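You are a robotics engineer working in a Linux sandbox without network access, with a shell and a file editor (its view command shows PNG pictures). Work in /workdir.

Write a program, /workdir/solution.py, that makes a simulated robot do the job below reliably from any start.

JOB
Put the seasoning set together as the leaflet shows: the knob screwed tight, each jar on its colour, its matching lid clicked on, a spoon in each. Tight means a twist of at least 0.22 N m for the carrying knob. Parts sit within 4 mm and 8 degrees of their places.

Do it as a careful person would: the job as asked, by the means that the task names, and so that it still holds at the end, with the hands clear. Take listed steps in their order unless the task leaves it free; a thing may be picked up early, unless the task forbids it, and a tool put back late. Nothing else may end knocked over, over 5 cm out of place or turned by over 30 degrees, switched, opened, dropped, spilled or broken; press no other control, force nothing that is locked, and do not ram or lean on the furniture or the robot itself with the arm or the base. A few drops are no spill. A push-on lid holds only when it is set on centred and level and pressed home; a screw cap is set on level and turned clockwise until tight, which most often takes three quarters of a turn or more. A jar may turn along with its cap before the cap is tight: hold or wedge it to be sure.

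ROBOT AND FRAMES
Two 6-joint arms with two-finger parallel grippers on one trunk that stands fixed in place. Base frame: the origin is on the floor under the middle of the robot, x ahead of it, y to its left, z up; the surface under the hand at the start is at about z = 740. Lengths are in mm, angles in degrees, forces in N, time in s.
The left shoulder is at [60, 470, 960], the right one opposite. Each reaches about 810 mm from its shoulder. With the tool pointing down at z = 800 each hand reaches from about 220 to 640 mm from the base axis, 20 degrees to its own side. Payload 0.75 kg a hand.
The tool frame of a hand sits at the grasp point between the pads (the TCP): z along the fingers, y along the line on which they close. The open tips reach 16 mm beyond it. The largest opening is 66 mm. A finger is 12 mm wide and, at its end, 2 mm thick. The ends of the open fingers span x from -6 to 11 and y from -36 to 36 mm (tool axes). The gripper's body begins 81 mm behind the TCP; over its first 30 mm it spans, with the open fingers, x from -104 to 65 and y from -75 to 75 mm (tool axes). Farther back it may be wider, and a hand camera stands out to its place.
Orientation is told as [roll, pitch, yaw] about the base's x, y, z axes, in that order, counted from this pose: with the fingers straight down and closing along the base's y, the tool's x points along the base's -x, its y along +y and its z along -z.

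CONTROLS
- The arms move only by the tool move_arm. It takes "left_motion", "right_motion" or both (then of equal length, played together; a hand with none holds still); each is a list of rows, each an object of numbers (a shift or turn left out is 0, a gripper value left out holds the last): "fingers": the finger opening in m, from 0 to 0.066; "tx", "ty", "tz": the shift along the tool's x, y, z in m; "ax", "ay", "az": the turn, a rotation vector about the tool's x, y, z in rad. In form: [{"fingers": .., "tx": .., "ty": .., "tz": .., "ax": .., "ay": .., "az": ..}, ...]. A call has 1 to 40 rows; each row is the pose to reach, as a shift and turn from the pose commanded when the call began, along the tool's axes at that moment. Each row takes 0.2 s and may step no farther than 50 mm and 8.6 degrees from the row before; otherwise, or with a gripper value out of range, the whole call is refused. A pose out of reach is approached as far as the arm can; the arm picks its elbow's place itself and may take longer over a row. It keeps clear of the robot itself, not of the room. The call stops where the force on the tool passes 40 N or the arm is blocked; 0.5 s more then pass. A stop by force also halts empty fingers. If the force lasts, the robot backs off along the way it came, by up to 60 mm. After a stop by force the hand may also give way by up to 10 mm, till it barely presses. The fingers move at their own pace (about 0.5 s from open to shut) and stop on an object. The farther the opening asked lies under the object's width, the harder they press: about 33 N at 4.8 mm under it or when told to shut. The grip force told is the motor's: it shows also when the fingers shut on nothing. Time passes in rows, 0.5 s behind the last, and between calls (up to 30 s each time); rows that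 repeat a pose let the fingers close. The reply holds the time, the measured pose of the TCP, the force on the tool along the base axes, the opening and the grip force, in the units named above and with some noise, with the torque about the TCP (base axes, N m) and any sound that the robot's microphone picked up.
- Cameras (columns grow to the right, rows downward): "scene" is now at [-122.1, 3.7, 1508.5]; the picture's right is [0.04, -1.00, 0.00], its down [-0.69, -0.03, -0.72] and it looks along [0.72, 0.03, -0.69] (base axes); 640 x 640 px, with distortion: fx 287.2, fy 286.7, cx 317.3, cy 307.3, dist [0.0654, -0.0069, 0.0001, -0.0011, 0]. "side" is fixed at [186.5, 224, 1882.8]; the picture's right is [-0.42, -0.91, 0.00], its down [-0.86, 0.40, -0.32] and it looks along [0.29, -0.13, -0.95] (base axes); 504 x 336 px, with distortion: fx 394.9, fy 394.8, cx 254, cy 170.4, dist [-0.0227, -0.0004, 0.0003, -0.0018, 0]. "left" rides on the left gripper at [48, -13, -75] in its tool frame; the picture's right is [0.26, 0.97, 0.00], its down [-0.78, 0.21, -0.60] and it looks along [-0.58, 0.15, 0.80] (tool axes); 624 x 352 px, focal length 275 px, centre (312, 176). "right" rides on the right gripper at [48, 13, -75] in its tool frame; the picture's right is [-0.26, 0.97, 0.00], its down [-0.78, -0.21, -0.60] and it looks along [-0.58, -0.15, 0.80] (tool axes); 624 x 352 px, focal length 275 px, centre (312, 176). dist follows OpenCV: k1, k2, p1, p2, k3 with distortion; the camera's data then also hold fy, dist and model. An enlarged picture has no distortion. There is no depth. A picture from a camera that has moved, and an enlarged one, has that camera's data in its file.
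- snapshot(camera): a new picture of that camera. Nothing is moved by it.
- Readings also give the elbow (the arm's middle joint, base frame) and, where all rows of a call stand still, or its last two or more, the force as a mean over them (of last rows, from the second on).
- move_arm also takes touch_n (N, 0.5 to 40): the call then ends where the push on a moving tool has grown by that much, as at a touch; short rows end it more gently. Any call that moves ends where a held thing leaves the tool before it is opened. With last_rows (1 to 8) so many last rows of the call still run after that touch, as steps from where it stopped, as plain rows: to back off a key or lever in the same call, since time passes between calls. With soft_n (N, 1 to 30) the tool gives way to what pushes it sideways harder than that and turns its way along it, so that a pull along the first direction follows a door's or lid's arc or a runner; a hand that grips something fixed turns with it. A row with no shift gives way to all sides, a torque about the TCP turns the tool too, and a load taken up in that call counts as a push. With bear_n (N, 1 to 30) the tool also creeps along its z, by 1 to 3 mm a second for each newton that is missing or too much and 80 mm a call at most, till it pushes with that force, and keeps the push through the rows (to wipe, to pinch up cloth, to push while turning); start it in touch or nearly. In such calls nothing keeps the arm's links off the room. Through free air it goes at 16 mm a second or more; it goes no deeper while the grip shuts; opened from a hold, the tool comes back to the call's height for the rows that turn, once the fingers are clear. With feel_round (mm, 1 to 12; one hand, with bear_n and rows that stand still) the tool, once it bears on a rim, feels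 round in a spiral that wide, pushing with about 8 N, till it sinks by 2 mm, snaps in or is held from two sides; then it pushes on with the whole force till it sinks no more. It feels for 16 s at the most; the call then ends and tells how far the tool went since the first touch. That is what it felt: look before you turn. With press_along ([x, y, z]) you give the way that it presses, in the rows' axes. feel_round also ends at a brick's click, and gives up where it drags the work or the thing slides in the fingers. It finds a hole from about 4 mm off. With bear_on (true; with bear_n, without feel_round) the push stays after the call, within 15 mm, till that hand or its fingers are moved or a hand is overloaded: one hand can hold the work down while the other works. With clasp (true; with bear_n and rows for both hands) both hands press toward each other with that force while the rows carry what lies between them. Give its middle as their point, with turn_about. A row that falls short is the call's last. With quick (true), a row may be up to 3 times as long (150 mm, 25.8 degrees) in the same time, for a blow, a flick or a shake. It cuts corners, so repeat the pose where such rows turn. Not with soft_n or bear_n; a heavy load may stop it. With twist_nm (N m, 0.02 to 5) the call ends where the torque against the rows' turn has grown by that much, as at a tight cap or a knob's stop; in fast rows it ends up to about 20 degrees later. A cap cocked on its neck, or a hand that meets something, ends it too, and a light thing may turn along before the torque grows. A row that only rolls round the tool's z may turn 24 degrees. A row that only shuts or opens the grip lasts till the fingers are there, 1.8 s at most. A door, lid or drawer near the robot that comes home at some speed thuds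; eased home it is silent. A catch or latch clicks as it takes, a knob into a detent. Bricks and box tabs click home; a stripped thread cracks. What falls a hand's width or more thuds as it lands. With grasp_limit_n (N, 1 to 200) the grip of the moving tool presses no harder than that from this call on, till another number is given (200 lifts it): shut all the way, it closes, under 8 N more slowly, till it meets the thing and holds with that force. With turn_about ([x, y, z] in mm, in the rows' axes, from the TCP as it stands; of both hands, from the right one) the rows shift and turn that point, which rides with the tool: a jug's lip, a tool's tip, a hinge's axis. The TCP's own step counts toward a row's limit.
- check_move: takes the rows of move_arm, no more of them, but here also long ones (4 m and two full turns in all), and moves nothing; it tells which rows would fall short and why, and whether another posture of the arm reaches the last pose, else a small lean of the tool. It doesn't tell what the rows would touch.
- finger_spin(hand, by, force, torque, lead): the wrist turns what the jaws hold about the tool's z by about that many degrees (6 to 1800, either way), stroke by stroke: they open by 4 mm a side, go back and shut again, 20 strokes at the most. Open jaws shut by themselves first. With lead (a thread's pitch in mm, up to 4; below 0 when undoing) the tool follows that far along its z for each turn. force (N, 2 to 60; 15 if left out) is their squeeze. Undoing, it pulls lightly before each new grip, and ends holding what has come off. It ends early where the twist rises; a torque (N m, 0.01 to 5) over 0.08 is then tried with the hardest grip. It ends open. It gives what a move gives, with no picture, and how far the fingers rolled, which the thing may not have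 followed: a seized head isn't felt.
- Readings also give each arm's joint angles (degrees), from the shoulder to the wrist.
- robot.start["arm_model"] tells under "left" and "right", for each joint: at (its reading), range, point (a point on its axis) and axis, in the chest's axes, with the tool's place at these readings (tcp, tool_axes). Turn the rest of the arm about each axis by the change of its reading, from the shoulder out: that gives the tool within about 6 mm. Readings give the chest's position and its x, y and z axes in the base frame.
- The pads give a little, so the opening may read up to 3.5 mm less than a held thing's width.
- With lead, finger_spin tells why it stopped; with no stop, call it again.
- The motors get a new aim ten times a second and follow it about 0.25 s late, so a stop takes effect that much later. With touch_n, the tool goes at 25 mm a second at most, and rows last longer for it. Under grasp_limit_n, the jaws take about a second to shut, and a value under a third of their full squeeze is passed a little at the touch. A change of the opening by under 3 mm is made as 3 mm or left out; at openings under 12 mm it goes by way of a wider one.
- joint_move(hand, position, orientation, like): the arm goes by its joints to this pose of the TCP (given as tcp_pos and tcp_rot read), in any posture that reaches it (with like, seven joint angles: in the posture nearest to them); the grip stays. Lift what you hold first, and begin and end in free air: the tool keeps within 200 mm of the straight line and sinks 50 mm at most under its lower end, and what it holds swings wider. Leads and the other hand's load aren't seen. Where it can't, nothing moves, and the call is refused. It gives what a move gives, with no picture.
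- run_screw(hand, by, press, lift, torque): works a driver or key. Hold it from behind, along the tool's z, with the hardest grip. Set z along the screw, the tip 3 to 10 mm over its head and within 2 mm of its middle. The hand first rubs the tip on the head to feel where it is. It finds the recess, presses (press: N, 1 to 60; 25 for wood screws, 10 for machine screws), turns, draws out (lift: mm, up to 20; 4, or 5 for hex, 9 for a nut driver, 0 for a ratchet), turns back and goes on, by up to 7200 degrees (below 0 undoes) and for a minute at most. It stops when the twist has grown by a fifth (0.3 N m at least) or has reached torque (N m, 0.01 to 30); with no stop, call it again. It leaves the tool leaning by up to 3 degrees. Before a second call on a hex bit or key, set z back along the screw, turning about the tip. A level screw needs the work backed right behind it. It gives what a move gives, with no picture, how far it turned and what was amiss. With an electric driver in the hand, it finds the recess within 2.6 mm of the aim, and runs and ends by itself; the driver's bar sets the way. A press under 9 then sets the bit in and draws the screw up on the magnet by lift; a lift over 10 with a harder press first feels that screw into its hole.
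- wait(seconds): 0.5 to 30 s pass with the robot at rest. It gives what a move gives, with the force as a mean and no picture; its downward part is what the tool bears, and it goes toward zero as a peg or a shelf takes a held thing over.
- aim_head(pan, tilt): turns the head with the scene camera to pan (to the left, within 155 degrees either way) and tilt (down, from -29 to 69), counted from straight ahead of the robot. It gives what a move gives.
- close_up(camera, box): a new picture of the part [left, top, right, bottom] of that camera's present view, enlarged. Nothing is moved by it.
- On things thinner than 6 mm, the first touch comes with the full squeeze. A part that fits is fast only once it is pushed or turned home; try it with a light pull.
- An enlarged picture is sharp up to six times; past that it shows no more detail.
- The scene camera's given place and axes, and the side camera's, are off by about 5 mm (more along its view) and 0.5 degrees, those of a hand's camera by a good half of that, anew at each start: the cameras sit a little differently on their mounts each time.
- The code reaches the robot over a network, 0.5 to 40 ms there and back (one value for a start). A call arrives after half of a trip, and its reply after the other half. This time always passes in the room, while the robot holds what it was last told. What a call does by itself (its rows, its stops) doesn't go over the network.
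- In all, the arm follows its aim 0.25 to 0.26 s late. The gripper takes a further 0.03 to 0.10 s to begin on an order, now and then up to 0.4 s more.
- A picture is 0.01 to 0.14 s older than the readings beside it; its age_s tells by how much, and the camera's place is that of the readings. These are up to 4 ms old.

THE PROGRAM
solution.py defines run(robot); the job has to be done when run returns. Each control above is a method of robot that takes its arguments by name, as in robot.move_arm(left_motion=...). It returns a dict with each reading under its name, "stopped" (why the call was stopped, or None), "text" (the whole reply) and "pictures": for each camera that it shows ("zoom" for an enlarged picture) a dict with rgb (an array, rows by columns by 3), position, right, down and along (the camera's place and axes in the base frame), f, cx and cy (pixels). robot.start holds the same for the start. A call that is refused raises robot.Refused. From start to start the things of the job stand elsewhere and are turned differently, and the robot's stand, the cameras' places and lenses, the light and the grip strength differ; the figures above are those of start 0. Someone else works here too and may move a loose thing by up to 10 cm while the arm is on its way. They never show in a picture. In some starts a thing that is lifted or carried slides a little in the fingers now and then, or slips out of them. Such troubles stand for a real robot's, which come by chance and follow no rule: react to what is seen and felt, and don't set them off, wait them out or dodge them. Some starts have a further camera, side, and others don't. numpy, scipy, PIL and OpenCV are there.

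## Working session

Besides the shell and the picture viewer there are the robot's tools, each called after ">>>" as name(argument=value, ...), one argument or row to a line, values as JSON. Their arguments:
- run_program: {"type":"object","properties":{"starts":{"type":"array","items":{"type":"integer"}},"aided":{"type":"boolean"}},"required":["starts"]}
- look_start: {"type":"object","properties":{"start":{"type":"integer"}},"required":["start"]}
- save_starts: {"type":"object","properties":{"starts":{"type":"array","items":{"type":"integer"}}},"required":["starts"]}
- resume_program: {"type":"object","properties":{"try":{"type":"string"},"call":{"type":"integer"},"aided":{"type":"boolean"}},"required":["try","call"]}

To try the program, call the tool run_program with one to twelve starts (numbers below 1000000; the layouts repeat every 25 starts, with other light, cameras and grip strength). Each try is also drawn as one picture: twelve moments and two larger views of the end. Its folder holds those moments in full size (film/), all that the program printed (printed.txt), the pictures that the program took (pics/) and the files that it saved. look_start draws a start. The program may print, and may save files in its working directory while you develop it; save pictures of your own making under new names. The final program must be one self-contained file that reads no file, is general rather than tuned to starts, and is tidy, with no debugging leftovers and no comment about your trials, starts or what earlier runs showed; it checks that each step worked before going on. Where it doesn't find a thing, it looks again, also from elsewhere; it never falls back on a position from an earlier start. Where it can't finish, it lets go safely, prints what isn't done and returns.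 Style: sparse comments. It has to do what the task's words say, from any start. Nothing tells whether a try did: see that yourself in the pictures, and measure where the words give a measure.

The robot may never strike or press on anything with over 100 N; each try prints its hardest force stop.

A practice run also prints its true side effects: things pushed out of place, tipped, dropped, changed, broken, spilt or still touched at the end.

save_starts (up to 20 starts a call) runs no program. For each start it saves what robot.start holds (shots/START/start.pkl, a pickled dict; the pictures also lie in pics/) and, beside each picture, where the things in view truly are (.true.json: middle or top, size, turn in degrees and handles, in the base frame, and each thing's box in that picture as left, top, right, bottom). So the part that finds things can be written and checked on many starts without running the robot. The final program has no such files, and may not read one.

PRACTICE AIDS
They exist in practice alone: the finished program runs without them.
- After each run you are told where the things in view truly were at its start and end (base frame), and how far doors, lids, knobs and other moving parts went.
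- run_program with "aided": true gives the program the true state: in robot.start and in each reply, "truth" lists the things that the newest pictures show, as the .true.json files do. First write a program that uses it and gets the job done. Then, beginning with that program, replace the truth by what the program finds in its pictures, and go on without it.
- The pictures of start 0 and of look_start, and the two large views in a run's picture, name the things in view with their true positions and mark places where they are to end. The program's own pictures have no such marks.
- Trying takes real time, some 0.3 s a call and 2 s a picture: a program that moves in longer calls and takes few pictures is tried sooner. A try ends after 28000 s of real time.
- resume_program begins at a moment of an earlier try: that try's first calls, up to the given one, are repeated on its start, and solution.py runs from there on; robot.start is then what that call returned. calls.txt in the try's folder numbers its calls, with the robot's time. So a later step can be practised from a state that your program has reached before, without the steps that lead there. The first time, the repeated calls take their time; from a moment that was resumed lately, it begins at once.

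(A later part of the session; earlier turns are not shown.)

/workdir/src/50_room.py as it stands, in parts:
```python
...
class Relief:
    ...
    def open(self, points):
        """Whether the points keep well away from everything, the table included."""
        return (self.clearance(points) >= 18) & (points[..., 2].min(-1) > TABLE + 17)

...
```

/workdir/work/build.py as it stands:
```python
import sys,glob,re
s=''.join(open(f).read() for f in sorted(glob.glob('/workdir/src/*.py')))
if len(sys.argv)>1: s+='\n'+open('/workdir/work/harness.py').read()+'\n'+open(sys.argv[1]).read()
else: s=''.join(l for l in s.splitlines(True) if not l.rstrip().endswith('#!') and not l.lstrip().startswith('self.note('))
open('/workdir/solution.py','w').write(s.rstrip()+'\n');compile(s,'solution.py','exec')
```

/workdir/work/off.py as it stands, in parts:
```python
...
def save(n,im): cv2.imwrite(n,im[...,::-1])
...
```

>>> run_program(
  starts=[112,113,114,125,126,127],
  aided=true,
)

```text
start 112: the program ran to its end; ended at 1557 s after 928 calls; force stops 0; side effects: none; picture: runs/061_start112/film.png
truly, at the start (base frame, mm): seasoning stand base middle [567.0, -78.0, 815.0], turned -100.0 degrees; short spacer middle [358.0, 165.0, 748.0], turned 89.0 degrees; jar guard middle [493.0, 126.0, 754.0], turned -89.0 degrees; long spacer middle [638.0, 137.0, 775.0], turned -12.0 degrees; red spoon jar middle [346.0, -216.0, 775.0], turned -58.0 degrees; stopper spoon middle [593.0, 307.0, 756.0], turned -169.0 degrees; yellow spoon jar middle [522.0, -224.0, 775.0], turned 111.0 degrees; stopper spoon middle [307.0, 233.0, 755.0], turned 35.0 degrees; green spoon jar middle [444.0, -328.0, 775.0], turned 65.0 degrees; stopper spoon middle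 [415.0, 322.0, 756.0], turned 90.0 degrees; blue spoon jar middle [628.0, -287.0, 775.0], turned -151.0 degrees; stopper spoon middle [325.0, 344.0, 755.0], turned 62.0 degrees; carrying knob middle [395.0, -114.0, 756.0], turned -171.0 degrees; red jar lid middle [472.0, -491.0, 747.0], turned 0.0 degrees; yellow jar lid middle [252.0, -97.0, 747.0], turned -61.0 degrees; green jar lid middle [532.0, -399.0, 747.0], turned -80.0 degrees
truly, at the end (base frame, mm): seasoning stand base middle [380.0, -105.0, 815.0], turned -135.0 degrees; short spacer middle [380.0, -106.0, 769.0], turned 82.0 degrees; jar guard middle [381.0, -106.0, 794.0], turned -134.0 degrees; long spacer middle [380.0, -106.0, 843.0], turned 2.0 degrees; red spoon jar middle [380.0, -46.0, 788.0], turned -152.0 degrees; stopper spoon middle [441.0, -106.0, 813.0], turned -27.0 degrees; yellow spoon jar middle [321.0, -106.0, 788.0], turned 110.0 degrees; stopper spoon middle [321.0, -107.0, 813.0], turned 25.0 degrees; green spoon jar middle [380.0, -166.0, 788.0], turned 102.0 degrees; stopper spoon middle [380.0, -166.0, 813.0], turned 18.0 degrees; blue spoon jar middle [440.0, -106.0, 788.0], turned 19.0 degrees; stopper spoon middle [380.0, -46.0, 813.0], turned 87.0 degrees; carrying knob middle [380.0, -105.0, 894.0], turned 171.0 degrees; red jar lid middle [380.0, -46.0, 821.0], turned -114.0 degrees; yellow jar lid middle [321.0, -106.0, 821.0], turned 133.0 degrees; green jar lid middle [380.0, -166.0, 821.0], turned -111.0 degrees
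Trouble with short spacer: the short spacer keeps swinging in the fingers.
Trouble with knob: the knob is not where it was.
Trouble with blue jar: the right arm did not get through: stopped in row 7 (right hand): the held thing left the tool; the commanded pose is now the measured one.
The set is assembled.

start 113: the program ran to its end; ended at 1372 s after 820 calls; force stops 0; side effects: none; picture: runs/061_start113/film.png
truly, at the start (base frame, mm): seasoning stand base middle [529.0, -70.0, 815.0], turned 2.0 degrees; short spacer middle [299.0, 11.0, 751.0], turned -10.0 degrees; jar guard middle [450.0, 135.0, 754.0], turned -170.0 degrees; long spacer middle [541.0, 435.0, 775.0], turned 29.0 degrees; red spoon jar middle [608.0, -243.0, 775.0], turned -1.0 degrees; stopper spoon middle [610.0, 205.0, 756.0], turned -97.0 degrees; yellow spoon jar middle [384.0, -259.0, 775.0], turned 3.0 degrees; stopper spoon middle [617.0, 386.0, 755.0], turned 133.0 degrees; green spoon jar middle [298.0, -333.0, 775.0], turned -35.0 degrees; stopper spoon middle [597.0, 95.0, 756.0], turned 42.0 degrees; blue spoon jar middle [505.0, -228.0, 775.0], turned -120.0 degrees; stopper spoon middle [281.0, 402.0, 755.0], turned -30.0 degrees; carrying knob middle [249.0, 92.0, 756.0], turned 98.0 degrees; red jar lid middle [374.0, -76.0, 747.0], turned 3.0 degrees; yellow jar lid middle [425.0, -364.0, 747.0], turned 4.0 degrees; green jar lid middle [287.0, -95.0, 747.0], turned 79.0 degrees
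truly, at the end (base frame, mm): seasoning stand base middle [388.0, -124.0, 815.0], turned 39.0 degrees; short spacer middle [388.0, -124.0, 769.0], turned -30.0 degrees; jar guard middle [387.0, -124.0, 794.0], turned -142.0 degrees; long spacer middle [388.0, -124.0, 843.0], turned -9.0 degrees; red spoon jar middle [382.0, -185.0, 788.0], turned 16.0 degrees; stopper spoon middle [327.0, -116.0, 813.0], turned -84.0 degrees; yellow spoon jar middle [449.0, -132.0, 788.0], turned 117.0 degrees; stopper spoon middle [449.0, -132.0, 813.0], turned 31.0 degrees; green spoon jar middle [395.0, -64.0, 788.0], turned -131.0 degrees; stopper spoon middle [395.0, -64.0, 813.0], turned 67.0 degrees; blue spoon jar middle [327.0, -117.0, 788.0], turned -132.0 degrees; stopper spoon middle [381.0, -185.0, 813.0], turned 81.0 degrees; carrying knob middle [388.0, -124.0, 894.0], turned 49.0 degrees; red jar lid middle [382.0, -185.0, 821.0], turned 71.0 degrees; yellow jar lid middle [449.0, -132.0, 821.0], turned -77.0 degrees; green jar lid middle [395.0, -64.0, 821.0], turned 104.0 degrees
Trouble with finding the stand: the things do not look right from the right hand.
The set is assembled.

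start 114: the program ran to its end; ended at 1428 s after 825 calls; force stops 0; side effects: none; picture: runs/061_start114/film.png
truly, at the start (base frame, mm): seasoning stand base middle [504.0, -57.0, 815.0], turned -88.0 degrees; short spacer middle [269.0, 307.0, 751.0], turned -89.0 degrees; jar guard middle [495.0, 179.0, 754.0], turned -91.0 degrees; long spacer middle [307.0, 262.0, 775.0], turned 35.0 degrees; red spoon jar middle [289.0, -98.0, 775.0], turned -165.0 degrees; stopper spoon middle [586.0, 330.0, 755.0], turned -172.0 degrees; yellow spoon jar middle [322.0, -396.0, 775.0], turned 52.0 degrees; stopper spoon middle [409.0, 396.0, 755.0], turned -133.0 degrees; green spoon jar middle [386.0, -231.0, 775.0], turned -160.0 degrees; stopper spoon middle [634.0, 231.0, 756.0], turned 73.0 degrees; blue spoon jar middle [536.0, -313.0, 775.0], turned -161.0 degrees; stopper spoon middle [617.0, 145.0, 755.0], turned -2.0 degrees; carrying knob middle [370.0, 221.0, 756.0], turned -94.0 degrees; red jar lid middle [285.0, -258.0, 747.0], turned 1.0 degrees; yellow jar lid middle [446.0, -443.0, 747.0], turned 63.0 degrees; green jar lid middle [646.0, -126.0, 747.0], turned 168.0 degrees
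truly, at the end (base frame, mm): seasoning stand base middle [387.0, -117.0, 815.0], turned -139.0 degrees; short spacer middle [388.0, -117.0, 769.0], turned -136.0 degrees; jar guard middle [387.0, -117.0, 794.0], turned 130.0 degrees; long spacer middle [387.0, -117.0, 843.0], turned 46.0 degrees; red spoon jar middle [393.0, -57.0, 788.0], turned 63.0 degrees; stopper spoon middle [327.0, -113.0, 813.0], turned -61.0 degrees; yellow spoon jar middle [328.0, -113.0, 788.0], turned 62.0 degrees; stopper spoon middle [392.0, -57.0, 813.0], turned -50.0 degrees; green spoon jar middle [383.0, -178.0, 788.0], turned -142.0 degrees; stopper spoon middle [383.0, -178.0, 813.0], turned 72.0 degrees; blue spoon jar middle [449.0, -122.0, 788.0], turned -46.0 degrees; stopper spoon middle [448.0, -122.0, 813.0], turned 20.0 degrees; carrying knob middle [387.0, -117.0, 894.0], turned -174.0 degrees; red jar lid middle [393.0, -57.0, 821.0], turned -168.0 degrees; yellow jar lid middle [328.0, -113.0, 821.0], turned 179.0 degrees; green jar lid middle [383.0, -178.0, 821.0], turned -90.0 degrees
Trouble with finding the stand: the things do not look right from the left hand.
The set is assembled.

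start 125: the program ran to its end; ended at 1520 s after 914 calls; force stops 0; side effects: none; picture: runs/061_start125/film.png
truly, at the start (base frame, mm): seasoning stand base middle [511.0, -15.0, 815.0], turned -89.0 degrees; short spacer middle [308.0, -146.0, 751.0], turned -127.0 degrees; jar guard middle [517.0, 187.0, 754.0], turned -4.0 degrees; long spacer middle [343.0, -75.0, 775.0], turned 94.0 degrees; red spoon jar middle [432.0, -365.0, 775.0], turned 132.0 degrees; stopper spoon middle [562.0, 540.0, 755.0], turned -12.0 degrees; yellow spoon jar middle [343.0, 2.0, 775.0], turned 177.0 degrees; stopper spoon middle [420.0, 459.0, 756.0], turned 104.0 degrees; green spoon jar middle [684.0, -83.0, 775.0], turned -24.0 degrees; stopper spoon middle [633.0, 348.0, 756.0], turned -24.0 degrees; blue spoon jar middle [622.0, -203.0, 775.0], turned -167.0 degrees; stopper spoon middle [675.0, 295.0, 755.0], turned -111.0 degrees; carrying knob middle [375.0, 78.0, 756.0], turned -19.0 degrees; red jar lid middle [525.0, -177.0, 747.0], turned 104.0 degrees; yellow jar lid middle [331.0, -387.0, 747.0], turned -106.0 degrees; green jar lid middle [637.0, -342.0, 747.0], turned 119.0 degrees
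truly, at the end (base frame, mm): seasoning stand base middle [390.0, -104.0, 815.0], turned -77.0 degrees; short spacer middle [390.0, -104.0, 769.0], turned -122.0 degrees; jar guard middle [389.0, -104.0, 794.0], turned -79.0 degrees; long spacer middle [389.0, -104.0, 843.0], turned 82.0 degrees; red spoon jar middle [338.0, -71.0, 788.0], turned 108.0 degrees; stopper spoon middle [356.0, -155.0, 813.0], turned -61.0 degrees; yellow spoon jar middle [357.0, -155.0, 788.0], turned 166.0 degrees; stopper spoon middle [338.0, -71.0, 813.0], turned 71.0 degrees; green spoon jar middle [440.0, -136.0, 788.0], turned -33.0 degrees; stopper spoon middle [424.0, -54.0, 813.0], turned 132.0 degrees; blue spoon jar middle [424.0, -53.0, 788.0], turned 61.0 degrees; stopper spoon middle [440.0, -136.0, 813.0], turned -65.0 degrees; carrying knob middle [390.0, -104.0, 894.0], turned -63.0 degrees; red jar lid middle [338.0, -71.0, 821.0], turned 176.0 degrees; yellow jar lid middle [357.0, -155.0, 821.0], turned 139.0 degrees; green jar lid middle [440.0, -136.0, 821.0], turned -155.0 degrees
Trouble with spoon in the green jar: there is no good way to take the spoon.
The set is assembled.

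start 126: the program ran to its end; ended at 1290 s after 796 calls; force stops 0; side effects: none; picture: runs/061_start126/film.png
truly, at the start (base frame, mm): seasoning stand base middle [535.0, -48.0, 815.0], turned 21.0 degrees; short spacer middle [395.0, 107.0, 751.0], turned 85.0 degrees; jar guard middle [535.0, 181.0, 754.0], turned 86.0 degrees; long spacer middle [652.0, 329.0, 775.0], turned 82.0 degrees; red spoon jar middle [587.0, -206.0, 775.0], turned -98.0 degrees; stopper spoon middle [366.0, 26.0, 755.0], turned -153.0 degrees; yellow spoon jar middle [334.0, -173.0, 775.0], turned -168.0 degrees; stopper spoon middle [368.0, 199.0, 756.0], turned -20.0 degrees; green spoon jar middle [443.0, -207.0, 775.0], turned 65.0 degrees; stopper spoon middle [518.0, 380.0, 756.0], turned 23.0 degrees; blue spoon jar middle [351.0, -62.0, 775.0], turned 97.0 degrees; stopper spoon middle [413.0, 238.0, 755.0], turned -168.0 degrees; carrying knob middle [300.0, 5.0, 756.0], turned 178.0 degrees; red jar lid middle [382.0, -333.0, 747.0], turned 36.0 degrees; yellow jar lid middle [289.0, -450.0, 747.0], turned 9.0 degrees; green jar lid middle [427.0, -417.0, 747.0], turned 97.0 degrees
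truly, at the end (base frame, mm): seasoning stand base middle [388.0, -112.0, 815.0], turned 46.0 degrees; short spacer middle [388.0, -112.0, 769.0], turned 69.0 degrees; jar guard middle [388.0, -112.0, 794.0], turned 135.0 degrees; long spacer middle [388.0, -112.0, 843.0], turned 15.0 degrees; red spoon jar middle [389.0, -171.0, 788.0], turned -74.0 degrees; stopper spoon middle [327.0, -112.0, 813.0], turned -70.0 degrees; yellow spoon jar middle [450.0, -110.0, 788.0], turned -83.0 degrees; stopper spoon middle [389.0, -171.0, 813.0], turned 13.0 degrees; green spoon jar middle [388.0, -50.0, 788.0], turned -42.0 degrees; stopper spoon middle [451.0, -110.0, 813.0], turned 146.0 degrees; blue spoon jar middle [328.0, -112.0, 788.0], turned 75.0 degrees; stopper spoon middle [388.0, -50.0, 813.0], turned -38.0 degrees; carrying knob middle [388.0, -112.0, 894.0], turned 67.0 degrees; red jar lid middle [389.0, -171.0, 821.0], turned 59.0 degrees; yellow jar lid middle [450.0, -110.0, 821.0], turned -43.0 degrees; green jar lid middle [388.0, -50.0, 821.0], turned -135.0 degrees
Trouble with moving the stand: the green jar is not where it was.
The set is assembled.

start 127: the program ran to its end; ended at 1390 s after 856 calls; force stops 2, the hardest at 55 N; side effects: none; picture: runs/061_start127/film.png
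truly, at the start (base frame, mm): seasoning stand base middle [524.0, 28.0, 815.0], turned 85.0 degrees; short spacer middle [359.0, 131.0, 751.0], turned 134.0 degrees; jar guard middle [474.0, 301.0, 754.0], turned -90.0 degrees; long spacer middle [617.0, 330.0, 775.0], turned -145.0 degrees; red spoon jar middle [519.0, -160.0, 775.0], turned -54.0 degrees; stopper spoon middle [373.0, 441.0, 786.0], turned 121.0 degrees; yellow spoon jar middle [362.0, -178.0, 775.0], turned -22.0 degrees; stopper spoon middle [364.0, 489.0, 755.0], turned -170.0 degrees; green spoon jar middle [631.0, -276.0, 775.0], turned -104.0 degrees; stopper spoon middle [551.0, 171.0, 755.0], turned -10.0 degrees; blue spoon jar middle [361.0, -346.0, 775.0], turned -176.0 degrees; stopper spoon middle [353.0, 377.0, 755.0], turned 83.0 degrees; carrying knob middle [294.0, 130.0, 756.0], turned -174.0 degrees; red jar lid middle [292.0, -2.0, 747.0], turned 179.0 degrees; yellow jar lid middle [481.0, -313.0, 747.0], turned -86.0 degrees; green jar lid middle [387.0, -82.0, 747.0], turned -103.0 degrees
truly, at the end (base frame, mm): seasoning stand base middle [385.0, -115.0, 815.0], turned 137.0 degrees; short spacer middle [386.0, -114.0, 769.0], turned 111.0 degrees; jar guard middle [385.0, -114.0, 794.0], turned 136.0 degrees; long spacer middle [386.0, -114.0, 843.0], turned 157.0 degrees; red spoon jar middle [445.0, -112.0, 788.0], turned 46.0 degrees; stopper spoon middle [325.0, -115.0, 813.0], turned 74.0 degrees; yellow spoon jar middle [385.0, -54.0, 788.0], turned -111.0 degrees; stopper spoon middle [384.0, -54.0, 813.0], turned -40.0 degrees; green spoon jar middle [325.0, -115.0, 788.0], turned -72.0 degrees; stopper spoon middle [386.0, -173.0, 813.0], turned 41.0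 degrees; blue spoon jar middle [387.0, -174.0, 788.0], turned -137.0 degrees; stopper spoon middle [445.0, -113.0, 813.0], turned 38.0 degrees; carrying knob middle [385.0, -115.0, 894.0], turned 134.0 degrees; red jar lid middle [445.0, -112.0, 821.0], turned 44.0 degrees; yellow jar lid middle [385.0, -54.0, 821.0], turned 14.0 degrees; green jar lid middle [325.0, -115.0, 821.0], turned 42.0 degrees
Trouble with moving the stand: the right arm did not get through: stopped in row 31 (right hand): the force on the tool passed its limit at 55 N (the readings are from after the stop); the commanded pose is now the measured one.
Trouble with moving the stand: the right arm did not get through: stopped in row 14 (right hand): the force on the tool passed its limit at 40 N (the readings are from after the stop); the commanded pose is now the measured one.
Trouble with moving the stand: the right arm did not arrive.
Trouble with moving the stand: the right arm did not arrive.
Trouble with moving the stand: the blue lid cannot be put down as it is held.
Trouble with spoon in the green jar: the spoon is not where it was.
The set is assembled.
```

```bash
cd /workdir/runs/061_start127; ls; ls film; head -c 1500 calls.txt; grep -n -i "stopped\|force" calls.txt | head -20
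```

```text
calls.txt
film
film.png
pics
printed.txt
solution.py
00_0s.png
01_57s.png
02_100s.png
03_162s.png
04_233s.png
05_326s.png
06_452s.png
07_632s.png
08_872s.png
09_1024s.png
10_1196s.png
11_1390s.png
1 1.1 s joint_move
2 3.8 s move_arm
3 4.6 s joint_move
4 8.1 s move_arm
5 9.2 s aim_head
6 9.2 s snapshot
7 9.2 s close_up
8 9.2 s close_up
9 9.2 s close_up
10 9.2 s close_up
11 9.2 s close_up
12 9.2 s close_up
13 9.3 s close_up
14 9.3 s close_up
15 36.8 s close_up
16 37.0 s close_up
17 41.5 s move_arm
18 41.5 s snapshot
19 45.6 s move_arm
20 45.6 s snapshot
21 48.7 s move_arm
22 48.7 s snapshot
23 52.3 s move_arm
24 52.3 s snapshot
25 57.4 s move_arm
26 59.0 s move_arm
27 59.0 s snapshot
28 62.4 s move_arm
29 62.4 s snapshot
30 67.4 s move_arm
31 67.4 s snapshot
32 73.3 s move_arm
33 74.8 s move_arm
34 79.1 s move_arm
35 79.1 s snapshot
36 84.3 s move_arm
37 85.0 s move_arm
38 85.0 s snapshot
39 88.3 s move_arm
40 88.3 s snapshot
41 91.5 s move_arm
42 91.5 s snapshot
43 95.5 s move_arm
44 95.5 s snapshot
45 100.0 s move_arm
46 100.0 s snapshot
47 103.1 s move_arm
48 103.1 s snapshot
49 112.0 s move_arm
50 112.0 s close_up
51 112.1 s close_up
52 112.1 s close_up
53 112.1 s close_up
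54 112.1 s close_up
55 112.1 s close_up
56 112.1 s close_up
57 112.1 s close_up
58 117.8 s move_arm
59 117.8 s snapshot
60 121.0 s move_arm
61 121.0 s snapshot
62 127.3 s move_arm
63 129.2 s move_arm
64 129.2 s snapshot
65 132.0 s move_arm
66 132.0 s snapshot
67 144.0 s move_arm
68 148.4 s move_arm
69 148.4 s snapshot
70 149.6 s move_arm
71 149.6 s snapshot
72 150.9 s move_arm
73 152.3 s move_arm
74 153.1 s move_arm
75 154.2 s move_arm
76 154.2 s snapshot
77 160.3 s move_arm
78 160.3 s snapshot
79 
```

View /workdir/runs/061_start127/film.png

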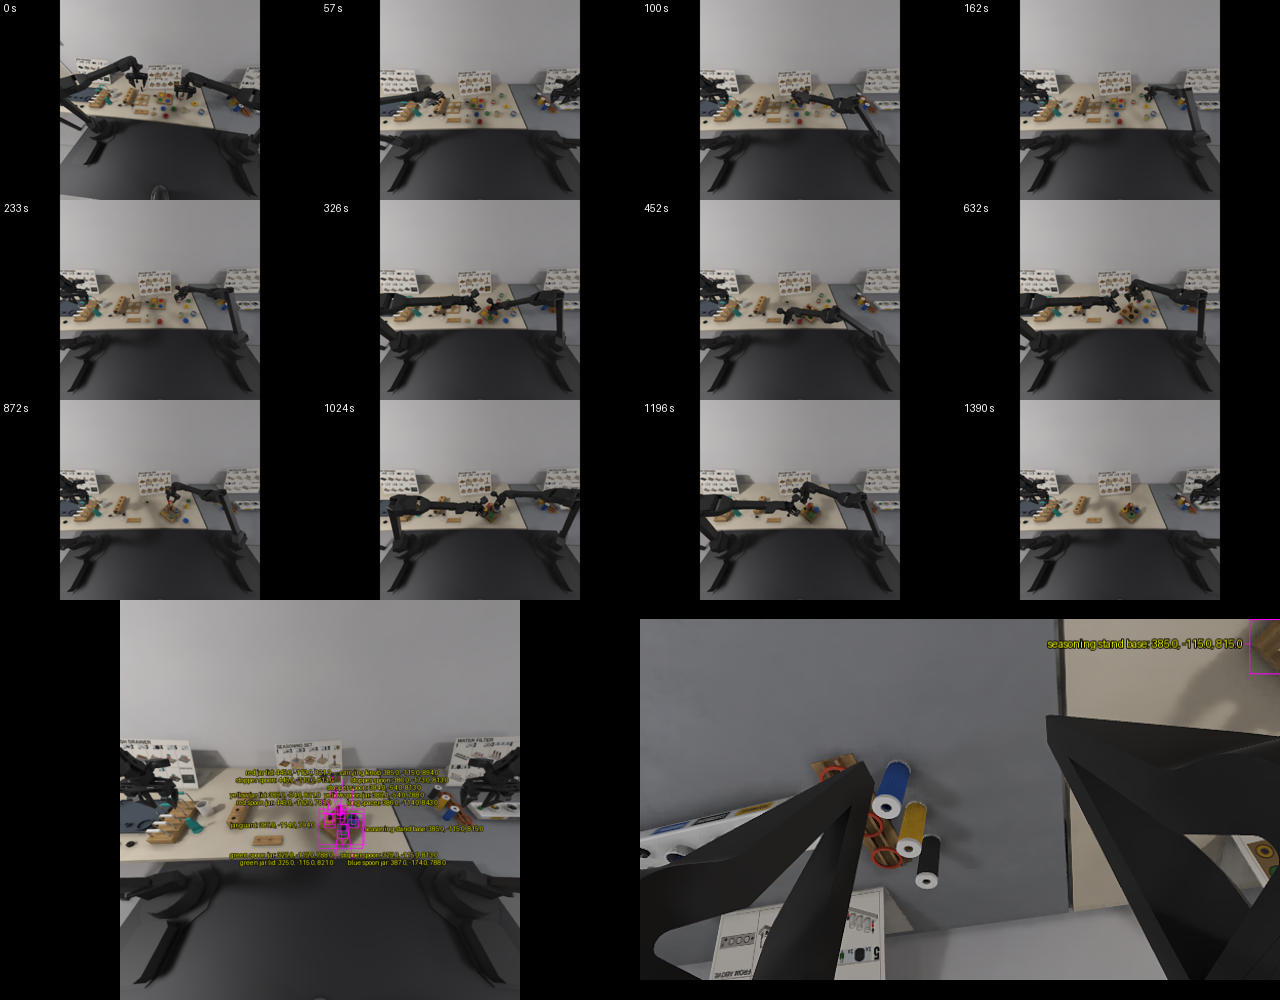

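```bash
cd /workdir/runs/061_start127; sed -n 57,190p calls.txt | awk '{printf "%s:%s:%s  ", $1,$2,$4; if (NR%6==0) print ""}'; echo; ls pics | head -80 | tr '\n' ' '; cat printed.txt
```

```text
57:112.1:close_up  58:117.8:move_arm  59:117.8:snapshot  60:121.0:move_arm  61:121.0:snapshot  62:127.3:move_arm  
63:129.2:move_arm  64:129.2:snapshot  65:132.0:move_arm  66:132.0:snapshot  67:144.0:move_arm  68:148.4:move_arm  
69:148.4:snapshot  70:149.6:move_arm  71:149.6:snapshot  72:150.9:move_arm  73:152.3:move_arm  74:153.1:move_arm  
75:154.2:move_arm  76:154.2:snapshot  77:160.3:move_arm  78:160.3:snapshot  79:161.9:move_arm  80:162.6:move_arm  
81:163.9:move_arm  82:165.0:move_arm  83:170.8:move_arm  84:170.8:snapshot  85:172.0:move_arm  86:172.0:snapshot  
87:173.3:move_arm  88:174.8:move_arm  89:175.5:move_arm  90:176.8:move_arm  91:176.8:snapshot  92:183.8:move_arm  
93:184.5:joint_move  94:187.9:move_arm  95:188.7:joint_move  96:192.4:move_arm  97:193.2:joint_move  98:194.1:move_arm  
99:195.0:joint_move  100:196.7:move_arm  101:196.7:snapshot  102:205.3:move_arm  103:205.3:snapshot  104:207.0:move_arm  
105:207.7:move_arm  106:209.4:move_arm  107:210.5:move_arm  108:214.3:move_arm  109:214.3:close_up  110:214.3:close_up  
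111:214.3:close_up  112:214.4:close_up  113:214.4:close_up  114:214.4:close_up  115:214.4:close_up  116:214.4:close_up  
117:220.8:move_arm  118:220.9:snapshot  119:222.6:move_arm  120:222.6:snapshot  121:224.0:move_arm  122:225.4:move_arm  
123:226.1:move_arm  124:227.2:move_arm  125:227.2:snapshot  126:230.1:move_arm  127:230.1:snapshot  128:231.7:move_arm  
129:232.4:move_arm  130:233.1:move_arm  131:234.2:move_arm  132:236.9:move_arm  133:236.9:snapshot  134:239.8:move_arm  
135:239.8:snapshot  136:246.2:move_arm  137:246.2:snapshot  138:247.7:move_arm  139:247.7:snapshot  140:249.0:move_arm  
141:250.4:move_arm  142:251.2:move_arm  143:252.3:move_arm  144:252.3:snapshot  145:257.8:move_arm  146:257.8:snapshot  
147:259.4:move_arm  148:260.1:move_arm  149:261.0:move_arm  150:262.1:move_arm  151:267.5:move_arm  152:267.5:snapshot  
153:271.0:move_arm  154:271.0:snapshot  155:272.4:move_arm  156:273.3:move_arm  157:274.0:move_arm  158:275.7:move_arm  
159:275.7:snapshot  160:282.6:move_arm  161:282.6:snapshot  162:284.2:move_arm  163:284.9:move_arm  164:285.9:move_arm  
165:287.0:move_arm  166:291.8:move_arm  167:291.8:close_up  168:291.8:close_up  169:291.8:close_up  170:291.8:close_up  
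171:291.8:close_up  172:291.8:close_up  173:291.9:close_up  174:291.9:close_up  175:298.7:move_arm  176:298.7:snapshot  
177:300.2:move_arm  178:300.2:snapshot  179:301.6:move_arm  180:302.5:move_arm  181:303.2:move_arm  182:304.4:move_arm  
183:304.4:snapshot  184:308.9:move_arm  185:308.9:snapshot  186:313.5:move_arm  187:313.5:snapshot  188:313.6:close_up  
189:315.4:move_arm  190:316.7:move_arm  
000_left.json 000_left.png 000_right.json 000_right.png 000_scene.json 000_scene.png 000_side.json 000_side.png 007_scene.json 007_scene.png 008_zoom.json 008_zoom.png 009_zoom.json 009_zoom.png 010_zoom.json 010_zoom.png 011_zoom.json 011_zoom.png 012_zoom.json 012_zoom.png 013_zoom.json 013_zoom.png 014_zoom.json 014_zoom.png 015_zoom.json 015_zoom.png 016_zoom.json 016_zoom.png 018_zoom.json 018_zoom.png 020_left.json 020_left.png 023_left.json 023_left.png 025_left.json 025_left.png 028_left.json 028_left.png 032_left.json 032_left.png 035_left.json 035_left.png 037_left.json 037_left.png 043_right.json 043_right.png 047_right.json 047_right.png 049_right.json 049_right.png 052_right.json 052_right.png 054_right.json 054_right.png 057_right.json 057_right.png 059_right.json 059_right.png 062_zoom.json 062_zoom.png 063_zoom.json 063_zoom.png 064_zoom.json 064_zoom.png 065_zoom.json 065_zoom.png 066_zoom.json 066_zoom.png 067_zoom.json 067_zoom.png 068_zoom.json 068_zoom.png 069_zoom.json 069_zoom.png 071_right.json 071_right.png 074_right.json 074_right.png 078_left.json 078_left.png Trouble with moving the stand: the right arm did not get through: stopped in row 31 (right hand): the force on the tool passed its limit at 55 N (the readings are from after the stop); the commanded pose is now the measured one.
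Trouble with moving the stand: the right arm did not get through: stopped in row 14 (right hand): the force on the tool passed its limit at 40 N (the readings are from after the stop); the commanded pose is now the measured one.
Trouble with moving the stand: the right arm did not arrive.
Trouble with moving the stand: the right arm did not arrive.
Trouble with moving the stand: the blue lid cannot be put down as it is held.
Trouble with spoon in the green jar: the spoon is not where it was.
The set is assembled.
```

```bash
cd /workdir; cat > work/e_dump.py <<'EOF'
def experiment(robot):
    s = robot.start
    print(s['text'])
    for cam in ('right', 'scene'):
        p = robot.snapshot(camera=cam)['pictures'][cam]
    print(robot.close_up(camera='scene', box=[300, 250, 640, 520])['text'][:200])
EOF
cp solution.py /tmp/clean_1412.py; python3 work/build.py work/e_dump.py; tail -30 solution.py; ls runs/061_start127/pics | sed -n 80,140p | tr '\n' ' '
```

```text
_recover=Job.recover
def recover_(job):
    log('** recover');recover_.k=getattr(recover_,'k',0)+1;checkpoint(job,f'rec{recover_.k}');print(f'  [{job.robot.n}]',end=' ');_recover(job)
Job.recover=recover_
BASES={0: [511, -15], 1: [535, -47], 2: [524, 28], 3: [470, 38], 4: [480, -90], 5: [563, -3], 6: [386, 18], 7: [541, -167], 8: [534, -43], 9: [629, -101], 10: [547, -180], 11: [508, 53], 12: [567, -78], 13: [529, -70], 14: [504, -57]}
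def layout(robot):
    t=[t for t in robot.start['truth'] if 'base' in t['name']][0]['centre']
    return min(BASES,key=lambda s:abs(BASES[s][0]-t[0])+abs(BASES[s][1]-t[1]))
def until(job,name):
    steps=job.steps
    class Done(Exception): pass
    def st():
        r=steps()
        if r[0][0]==name: raise Done
        return r
    job.__class__.steps_=job.__class__.steps
    Job.steps=lambda self: st()
    try: job.assemble()
    except Done: pass
    finally: Job.steps=Job.steps_
def true_of(job,name):
    job.robot.snapshot(camera='scene')
    return [(*map(round,t['centre']),t['yaw'],t.get('tilt')) for t in job.robot.truth if name in t['name']]

def experiment(robot):
    s = robot.start
    print(s['text'])
    for cam in ('right', 'scene'):
        p = robot.snapshot(camera=cam)['pictures'][cam]
    print(robot.close_up(camera='scene', box=[300, 250, 640, 520])['text'][:200])
078_left.png 080_left.json 080_left.png 084_right.json 084_right.png 086_right.json 086_right.png 092_right.json 092_right.png 094_right.json 094_right.png 102_right.json 102_right.png 104_right.json 104_right.png 109_right.json 109_right.png 121_right.json 121_right.png 124_right.json 124_right.png 130_zoom.json 130_zoom.png 131_zoom.json 131_zoom.png 132_zoom.json 132_zoom.png 133_zoom.json 133_zoom.png 134_zoom.json 134_zoom.png 135_zoom.json 135_zoom.png 136_zoom.json 136_zoom.png 137_zoom.json 137_zoom.png 140_right.json 140_right.png 142_right.json 142_right.png 147_right.json 147_right.png 149_right.json 149_right.png 156_right.json 156_right.png 158_right.json 158_right.png 161_right.json 161_right.png 163_right.json 163_right.png 168_right.json 168_right.png 170_right.json 170_right.png 177_right.json 177_right.png 179_right.json 179_right.png 
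```

>>> resume_program(
  try="061_start127",
  call=92,
  aided=true,
)

```text
start 127: the program ran to its end; ended at 184 s after 3 calls; force stops 1, the hardest at 55 N; side effects: cruet lid blue is still touched; picture: runs/062_start127/film.png
truly, at the start (base frame, mm): seasoning stand base middle [524.0, 28.0, 815.0], turned 85.0 degrees; short spacer middle [359.0, 131.0, 751.0], turned 134.0 degrees; jar guard middle [474.0, 301.0, 754.0], turned -90.0 degrees; long spacer middle [617.0, 330.0, 775.0], turned -145.0 degrees; red spoon jar middle [519.0, -160.0, 775.0], turned -54.0 degrees; stopper spoon middle [373.0, 441.0, 786.0], turned 121.0 degrees; yellow spoon jar middle [362.0, -178.0, 775.0], turned -22.0 degrees; stopper spoon middle [364.0, 489.0, 755.0], turned -170.0 degrees; green spoon jar middle [631.0, -276.0, 775.0], turned -104.0 degrees; stopper spoon middle [551.0, 171.0, 755.0], turned -10.0 degrees; blue spoon jar middle [361.0, -346.0, 775.0], turned -176.0 degrees; stopper spoon middle [353.0, 377.0, 755.0], turned 83.0 degrees; carrying knob middle [294.0, 130.0, 756.0], turned -174.0 degrees; red jar lid middle [292.0, -2.0, 747.0], turned 179.0 degrees; yellow jar lid middle [481.0, -313.0, 747.0], turned -86.0 degrees; green jar lid middle [387.0, -82.0, 747.0], turned -103.0 degrees
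truly, at the end (base frame, mm): seasoning stand base middle [524.0, 28.0, 815.0], turned 85.0 degrees; short spacer middle [359.0, 131.0, 751.0], turned 134.0 degrees; jar guard middle [474.0, 301.0, 754.0], turned -90.0 degrees; long spacer middle [617.0, 330.0, 775.0], turned -145.0 degrees; red spoon jar middle [519.0, -160.0, 775.0], turned -54.0 degrees; stopper spoon middle [373.0, 441.0, 786.0], turned 121.0 degrees; yellow spoon jar middle [322.0, -262.0, 775.0], turned -20.0 degrees; stopper spoon middle [364.0, 489.0, 755.0], turned -170.0 degrees; green spoon jar middle [631.0, -276.0, 775.0], turned -104.0 degrees; stopper spoon middle [551.0, 171.0, 755.0], turned -10.0 degrees; blue spoon jar middle [361.0, -346.0, 775.0], turned -176.0 degrees; stopper spoon middle [353.0, 377.0, 755.0], turned 83.0 degrees; carrying knob middle [294.0, 130.0, 756.0], turned -174.0 degrees; red jar lid middle [292.0, -2.0, 747.0], turned 179.0 degrees; yellow jar lid middle [481.0, -313.0, 747.0], turned -86.0 degrees; green jar lid middle [570.0, -359.0, 747.0], turned -132.0 degrees
t: 183.8
left_tcp_pos: [293.6, 561.5, 1042.7]
left_tcp_rot: [0.8, 1.0, -2.4]
left_ft_force: [1.4, 0.9, -0.3]
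left_ft_torque: [-0.01, 0.04, 0.0]
left_gripper_width: 66.1
left_finger_force: 0.1
left_joint angles: [-20.5, -19.9, 0.0, 113.7, -1.1, 86.9, -22.9]
left_elbow: [17.0, 454.1, 1262.2]
right_tcp_pos: [316.0, -262.6, 823.2]
right_tcp_rot: [2.0, -12.8, 1.5]
right_ft_force: [1.2, 1.2, -1.3]
right_ft_torque: [0.18, -0.13, 0.02]
right_gripper_width: 50.6
right_finger_force: 30.8
right_joint angles: [43.2, 7.8, 0.0, 132.6, -14.2, 29.5, 53.2]
right_elbow: [132.9, -402.0, 1249.0]
right joints allow a turn about the tool's z of: [120.0, -230.0]
chest position: [0.1, -0.0, 959.9]
chest axes: [[1.0, 0.0, 0.0], [0.0, 1.0, 0.0], [0.0, 0.0, 1.0]]
head pan, tilt: [0.0, 45.0]
stops so far: 1, the hardest at 55 N
stopped in row 31 (right hand): the force on the tool passed its limit at 55 N (the readings are from after the stop); the commanded pose is now the measured one
2.01 times; it has an f, cx and cy of its own
```

```bash
cd /workdir/runs/061_start127/pics; python3 -c "
from PIL import Image, ImageDraw
names=['071_right','074_right','084_right','086_right','092_right','094_right','102_right','104_right','109_right']
W=Image.new('RGB',(624*3,352*3))
for k,n in enumerate(names):
    im=Image.open(n+'.png').convert('RGB'); ImageDraw.Draw(im).text((5,5),n,fill=(255,255,0)); W.paste(im,(624*(k%3),352*(k//3)))
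W.resize((1560,880)).save('/tmp/m.png')
"
```

```text
(no output)
```

View /tmp/m.png

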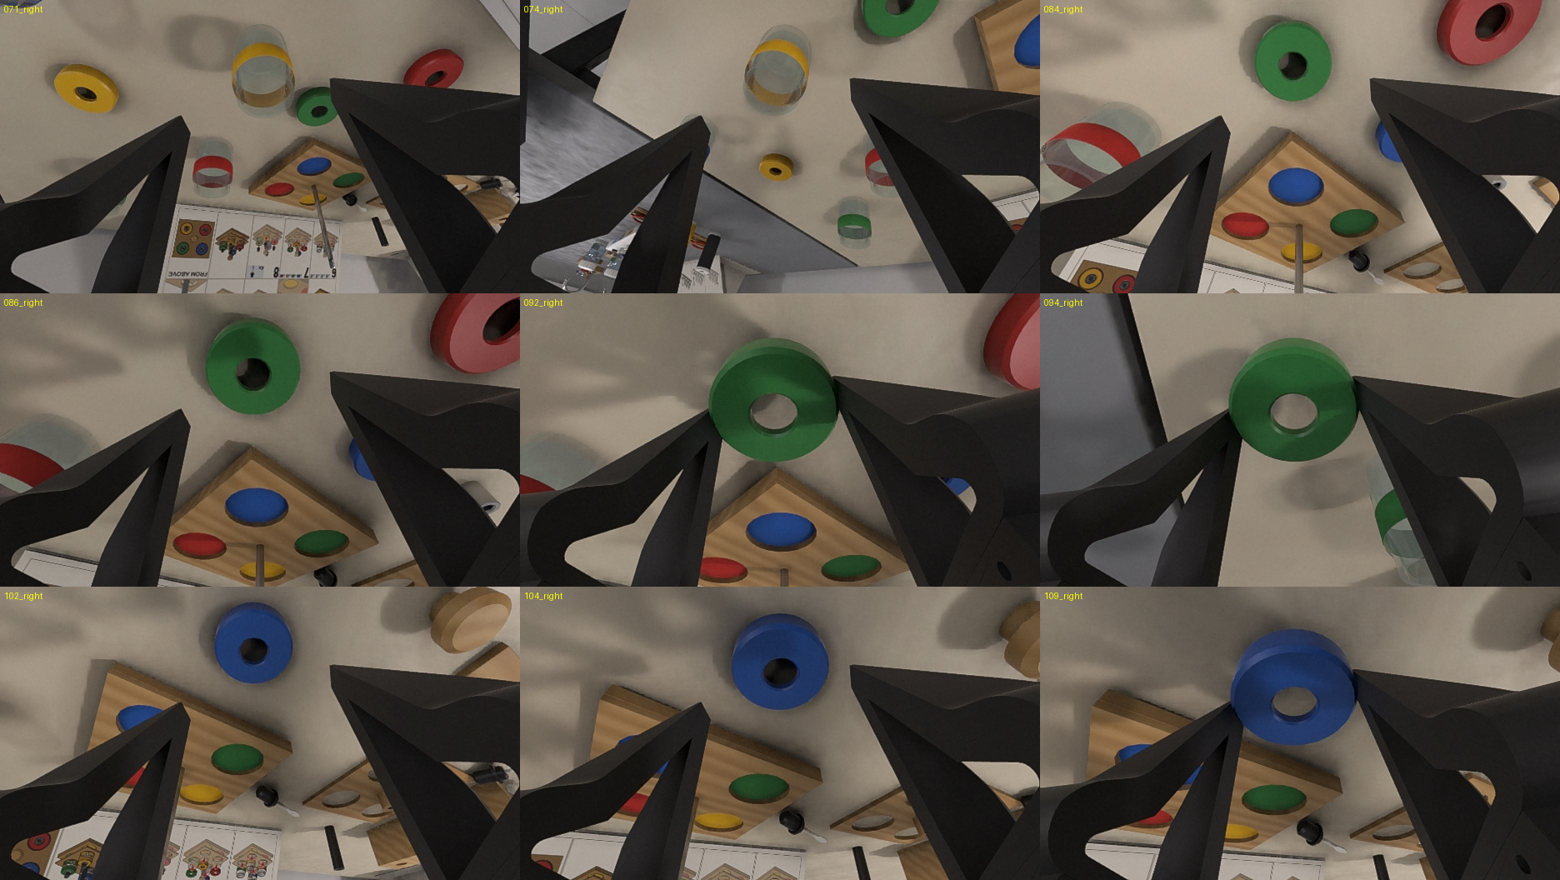

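```bash
cd /workdir; cp -r src /tmp/src_bak_1420; grep -n "def sight" -A22 src/70_hands.py; grep -n "def recover" -A28 src/80_job.py; grep -n "def note" -B2 -A14 work/*.py | head -60; cat work/e12.py; cat work/build.py
```

```text
112:    def sight(self, arm, thing, shift):
113-        """Measures a thing on the table, and its neighbours, from where the hand is."""
114-        view, last = arm.view(), thing.T
115-        outlines, _ = fit([(view, [thing], 2 * shift)], {thing: thing.resting(shift)}, self.things)
116-        self.note('sight ' + thing.name, view, outlines, (thing.T - last)[:3, 3].round(1))
117-        if support(outlines) < 0.42:
118-            thing.T = last
119-            if thing.kind != 'stand':
120-                self.lose(thing)
121-            raise Mishap(f'the {thing.name} is not where it was')
122-        for other in self.others(thing) if shift > 5 else ():
123-            last = other.T
124-            if other.parent is None and norm(other.middle - thing.middle) < 70 + other.shape.radius:
125-                if refine([view], other, self.others(other), 5) < FOUND + 0.1:
126-                    other.T = last
127-
128-    def play(self, arm, amount):
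129-        """How the held thing may have moved between the fingers."""
130-        thing = arm.held
131-        basis = freedom((amount, 0.25, amount), (0.3, amount, 0.3 + amount / 4))
132-        return thing.unturned(adjoint(inv(thing.T) @ pose(PADS)) @ basis)
133-
134-    def holds(self, arm):
462:    def recover(self):
463-        """Frees the hands after a mishap and looks at how things stand."""
464-        for arm in self.arms:
465-            if arm.held and not self.holds(arm):
466-                self.lose(arm.held)
467-                arm.held = None
468-            arm.load = WEIGHTS.get(arm.hold, 0) if arm.held else 0
469-            if arm.hold and not arm.held and 2 < arm.width < GRIPS[arm.hold][2] + 5:
470-                arm.grip(opening(arm.hold, 0.6))
471-        for arm in self.arms:
472-            if not arm.held and norm(arm.tool.pos - arm.other.tool.pos) < 130 and arm.tool.pos[2] > TABLE + 200:
473-                arm.move(self.stand_off(arm, arm.fk(arm.goal)), 20)
474-        for arm in self.arms:
475-            if arm.held:
476-                self.park(arm.other)
477-                self.put_aside(arm)
478-        for thing in list(self.missing):
479-            if thing.place and thing.lost_at is not None and norm((thing.lost_at - thing.place.pos)[:2]) < 100:
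480-                self.check_landing(thing)
481-        if self.seats:
482-            self.survey()
483-        far = self.right.radial(self.stand.pos) > 540 or self.left.radial(self.stand.pos) > 720
484-        if self.seats and far and self.parts['long spacer'] not in self.built():
485-            self.stationed = False
486-
487-    def assemble(self):
488-        """Works through the steps, trying each again after mishaps; tells whether all were done."""
489-        failures, upset = collections.Counter(), False
490-        while max(failures.values(), default=0) < 10:
work/harness.py-32-Arm.send=send_
work/harness.py-33-QUIET=set()
work/harness.py:34:def note_(self,tag,view,outlines,*extra):
work/harness.py-35-    n=self.robot.n;sup=[]
work/harness.py-36-    if view is not None:
work/harness.py-37-        im=np.ascontiguousarray(view.rgb[...,::-1])
work/harness.py-38-        for o in outlines:
work/harness.py-39-            if o.view is not view: continue
work/harness.py-40-            o.place(); sup.append(round(o.support(),2))
work/harness.py-41-            for p in o.uv[::2]:
work/harness.py-42-                q=p*16
work/harness.py-43-                if np.abs(q).max()<1e6: cv2.circle(im,(int(q[0]),int(q[1])),12,(0,255,0),-1,cv2.LINE_AA,4)
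work/harness.py-44-        cv2.putText(im,f'{n} {tag}',(5,im.shape[0]-8),0,.7,(0,0,255),2)
work/harness.py-45-        note_.k=getattr(note_,'k',0)+1
work/harness.py-46-        if im.shape[1]<1000: cv2.imwrite(f'n{n:04d}_{note_.k%10}.jpg',im)
work/harness.py-47-    tr=[t for t in self.robot.truth or [] if 'base' in t['name']]
work/harness.py-48-    if tr:
--
work/sol_a.py-1015-        self.surface, self.clutter = np.zeros(CELLS, np.uint8), SURROUNDINGS
work/sol_a.py-1016-
work/sol_a.py:1017:    def note(self, *a):
work/sol_a.py-1018-        pass
work/sol_a.py-1019-
work/sol_a.py-1020-    def others(self, thing):
work/sol_a.py-1021-        return [t for t in self.things if t is not thing]
work/sol_a.py-1022-
work/sol_a.py-1023-    def holder(self, thing):
work/sol_a.py-1024-        return next((arm for arm in self.arms if arm.tool in thing.chain()), None)
work/sol_a.py-1025-
work/sol_a.py-1026-    def heights(self, without=()):
work/sol_a.py-1027-        clouds = [apply(t.world, t.shape.cloud()) for t in self.things if not self.holder(t) and t not in without]
work/sol_a.py-1028-        return np.maximum(self.clutter, stamped(np.vstack(clouds + [np.zeros((1, 3))])))
work/sol_a.py-1029-
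work/sol_a.py-1030-    def relief(self, without=(), arm=None):
work/sol_a.py-1031-        heights = self.heights(without)
--
work/sol_a.py-1816-Arm.send=send_
work/sol_a.py-1817-QUIET=set()
work/sol_a.py:1818:def note_(self,tag,view,outlines,*extra):
work/sol_a.py-1819-    n=self.robot.n;sup=[]
work/sol_a.py-1820-    if view is not None:
work/sol_a.py-1821-        im=np.ascontiguousarray(view.rgb[...,::-1])
work/sol_a.py-1822-        for o in outlines:
work/sol_a.py-1823-            if o.view is not view: continue
work/sol_a.py-1824-            o.place(); sup.append(round(o.support(),2))
work/sol_a.py-1825-            for p in o.uv[::2]:
work/sol_a.py-1826-                q=p*16
work/sol_a.py-1827-                if np.abs(q).max()<1e6: cv2.circle(im,(int(q[0]),int(q[1])),12,(0,255,0),-1,cv2.LINE_AA,4)
work/sol_a.py-1828-        cv2.putText(im,f'{n} {tag}',(5,im.shape[0]-8),0,.7,(0,0,255),2)
work/sol_a.py-1829-        note_.k=getattr(note_,'k',0)+1
work/sol_a.py-1830-        if im.shape[1]<1000: cv2.imwrite(f'n{n:04d}_{note_.k%10}.jpg',im)
work/sol_a.py-1831-    log(f'[{n}]',tag,*sup,*[np.round(e/[1,1,1,DEG,DEG,DEG],1) if isinstance(e,np.ndarray) and e.shape==(6,) else e for e in extra])
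work/sol_a.py-1832-def log(*a):
--
work/x_lib.py-30-    def pose(s,h): return np.array(s.last[h+'_tcp_pos']),rpy(s.last[h+'_tcp_rot'])
work/x_lib.py-31-    def q(s,h): return np.delete(s.last[h+'_joint angles'],2)
work/x_lib.py:32:    def note(s,kind,r,**k):
work/x_lib.py-33-        LOG.append(dict(kind=kind,r={a:b for a,b in r.items() if a!='text'},cmd=dict(s.cmd),**k))
work/x_lib.py-34-    def jm(s,h,p,R):
work/x_lib.py-35-        p=np.array(p,float);q=ik(h,p,R)
def experiment(robot):
    job=Job(Counted(robot));done=job.assemble();job.withdraw();print('done' if done else [n for n,_ in job.steps()],f'real {time.time()-T0:.0f}')
import sys,glob,re
s=''.join(open(f).read() for f in sorted(glob.glob('/workdir/src/*.py')))
if len(sys.argv)>1: s+='\n'+open('/workdir/work/harness.py').read()+'\n'+open(sys.argv[1]).read()
else: s=''.join(l for l in s.splitlines(True) if not l.rstrip().endswith('#!') and not l.lstrip().startswith('self.note('))
open('/workdir/solution.py','w').write(s.rstrip()+'\n');compile(s,'solution.py','exec')
```

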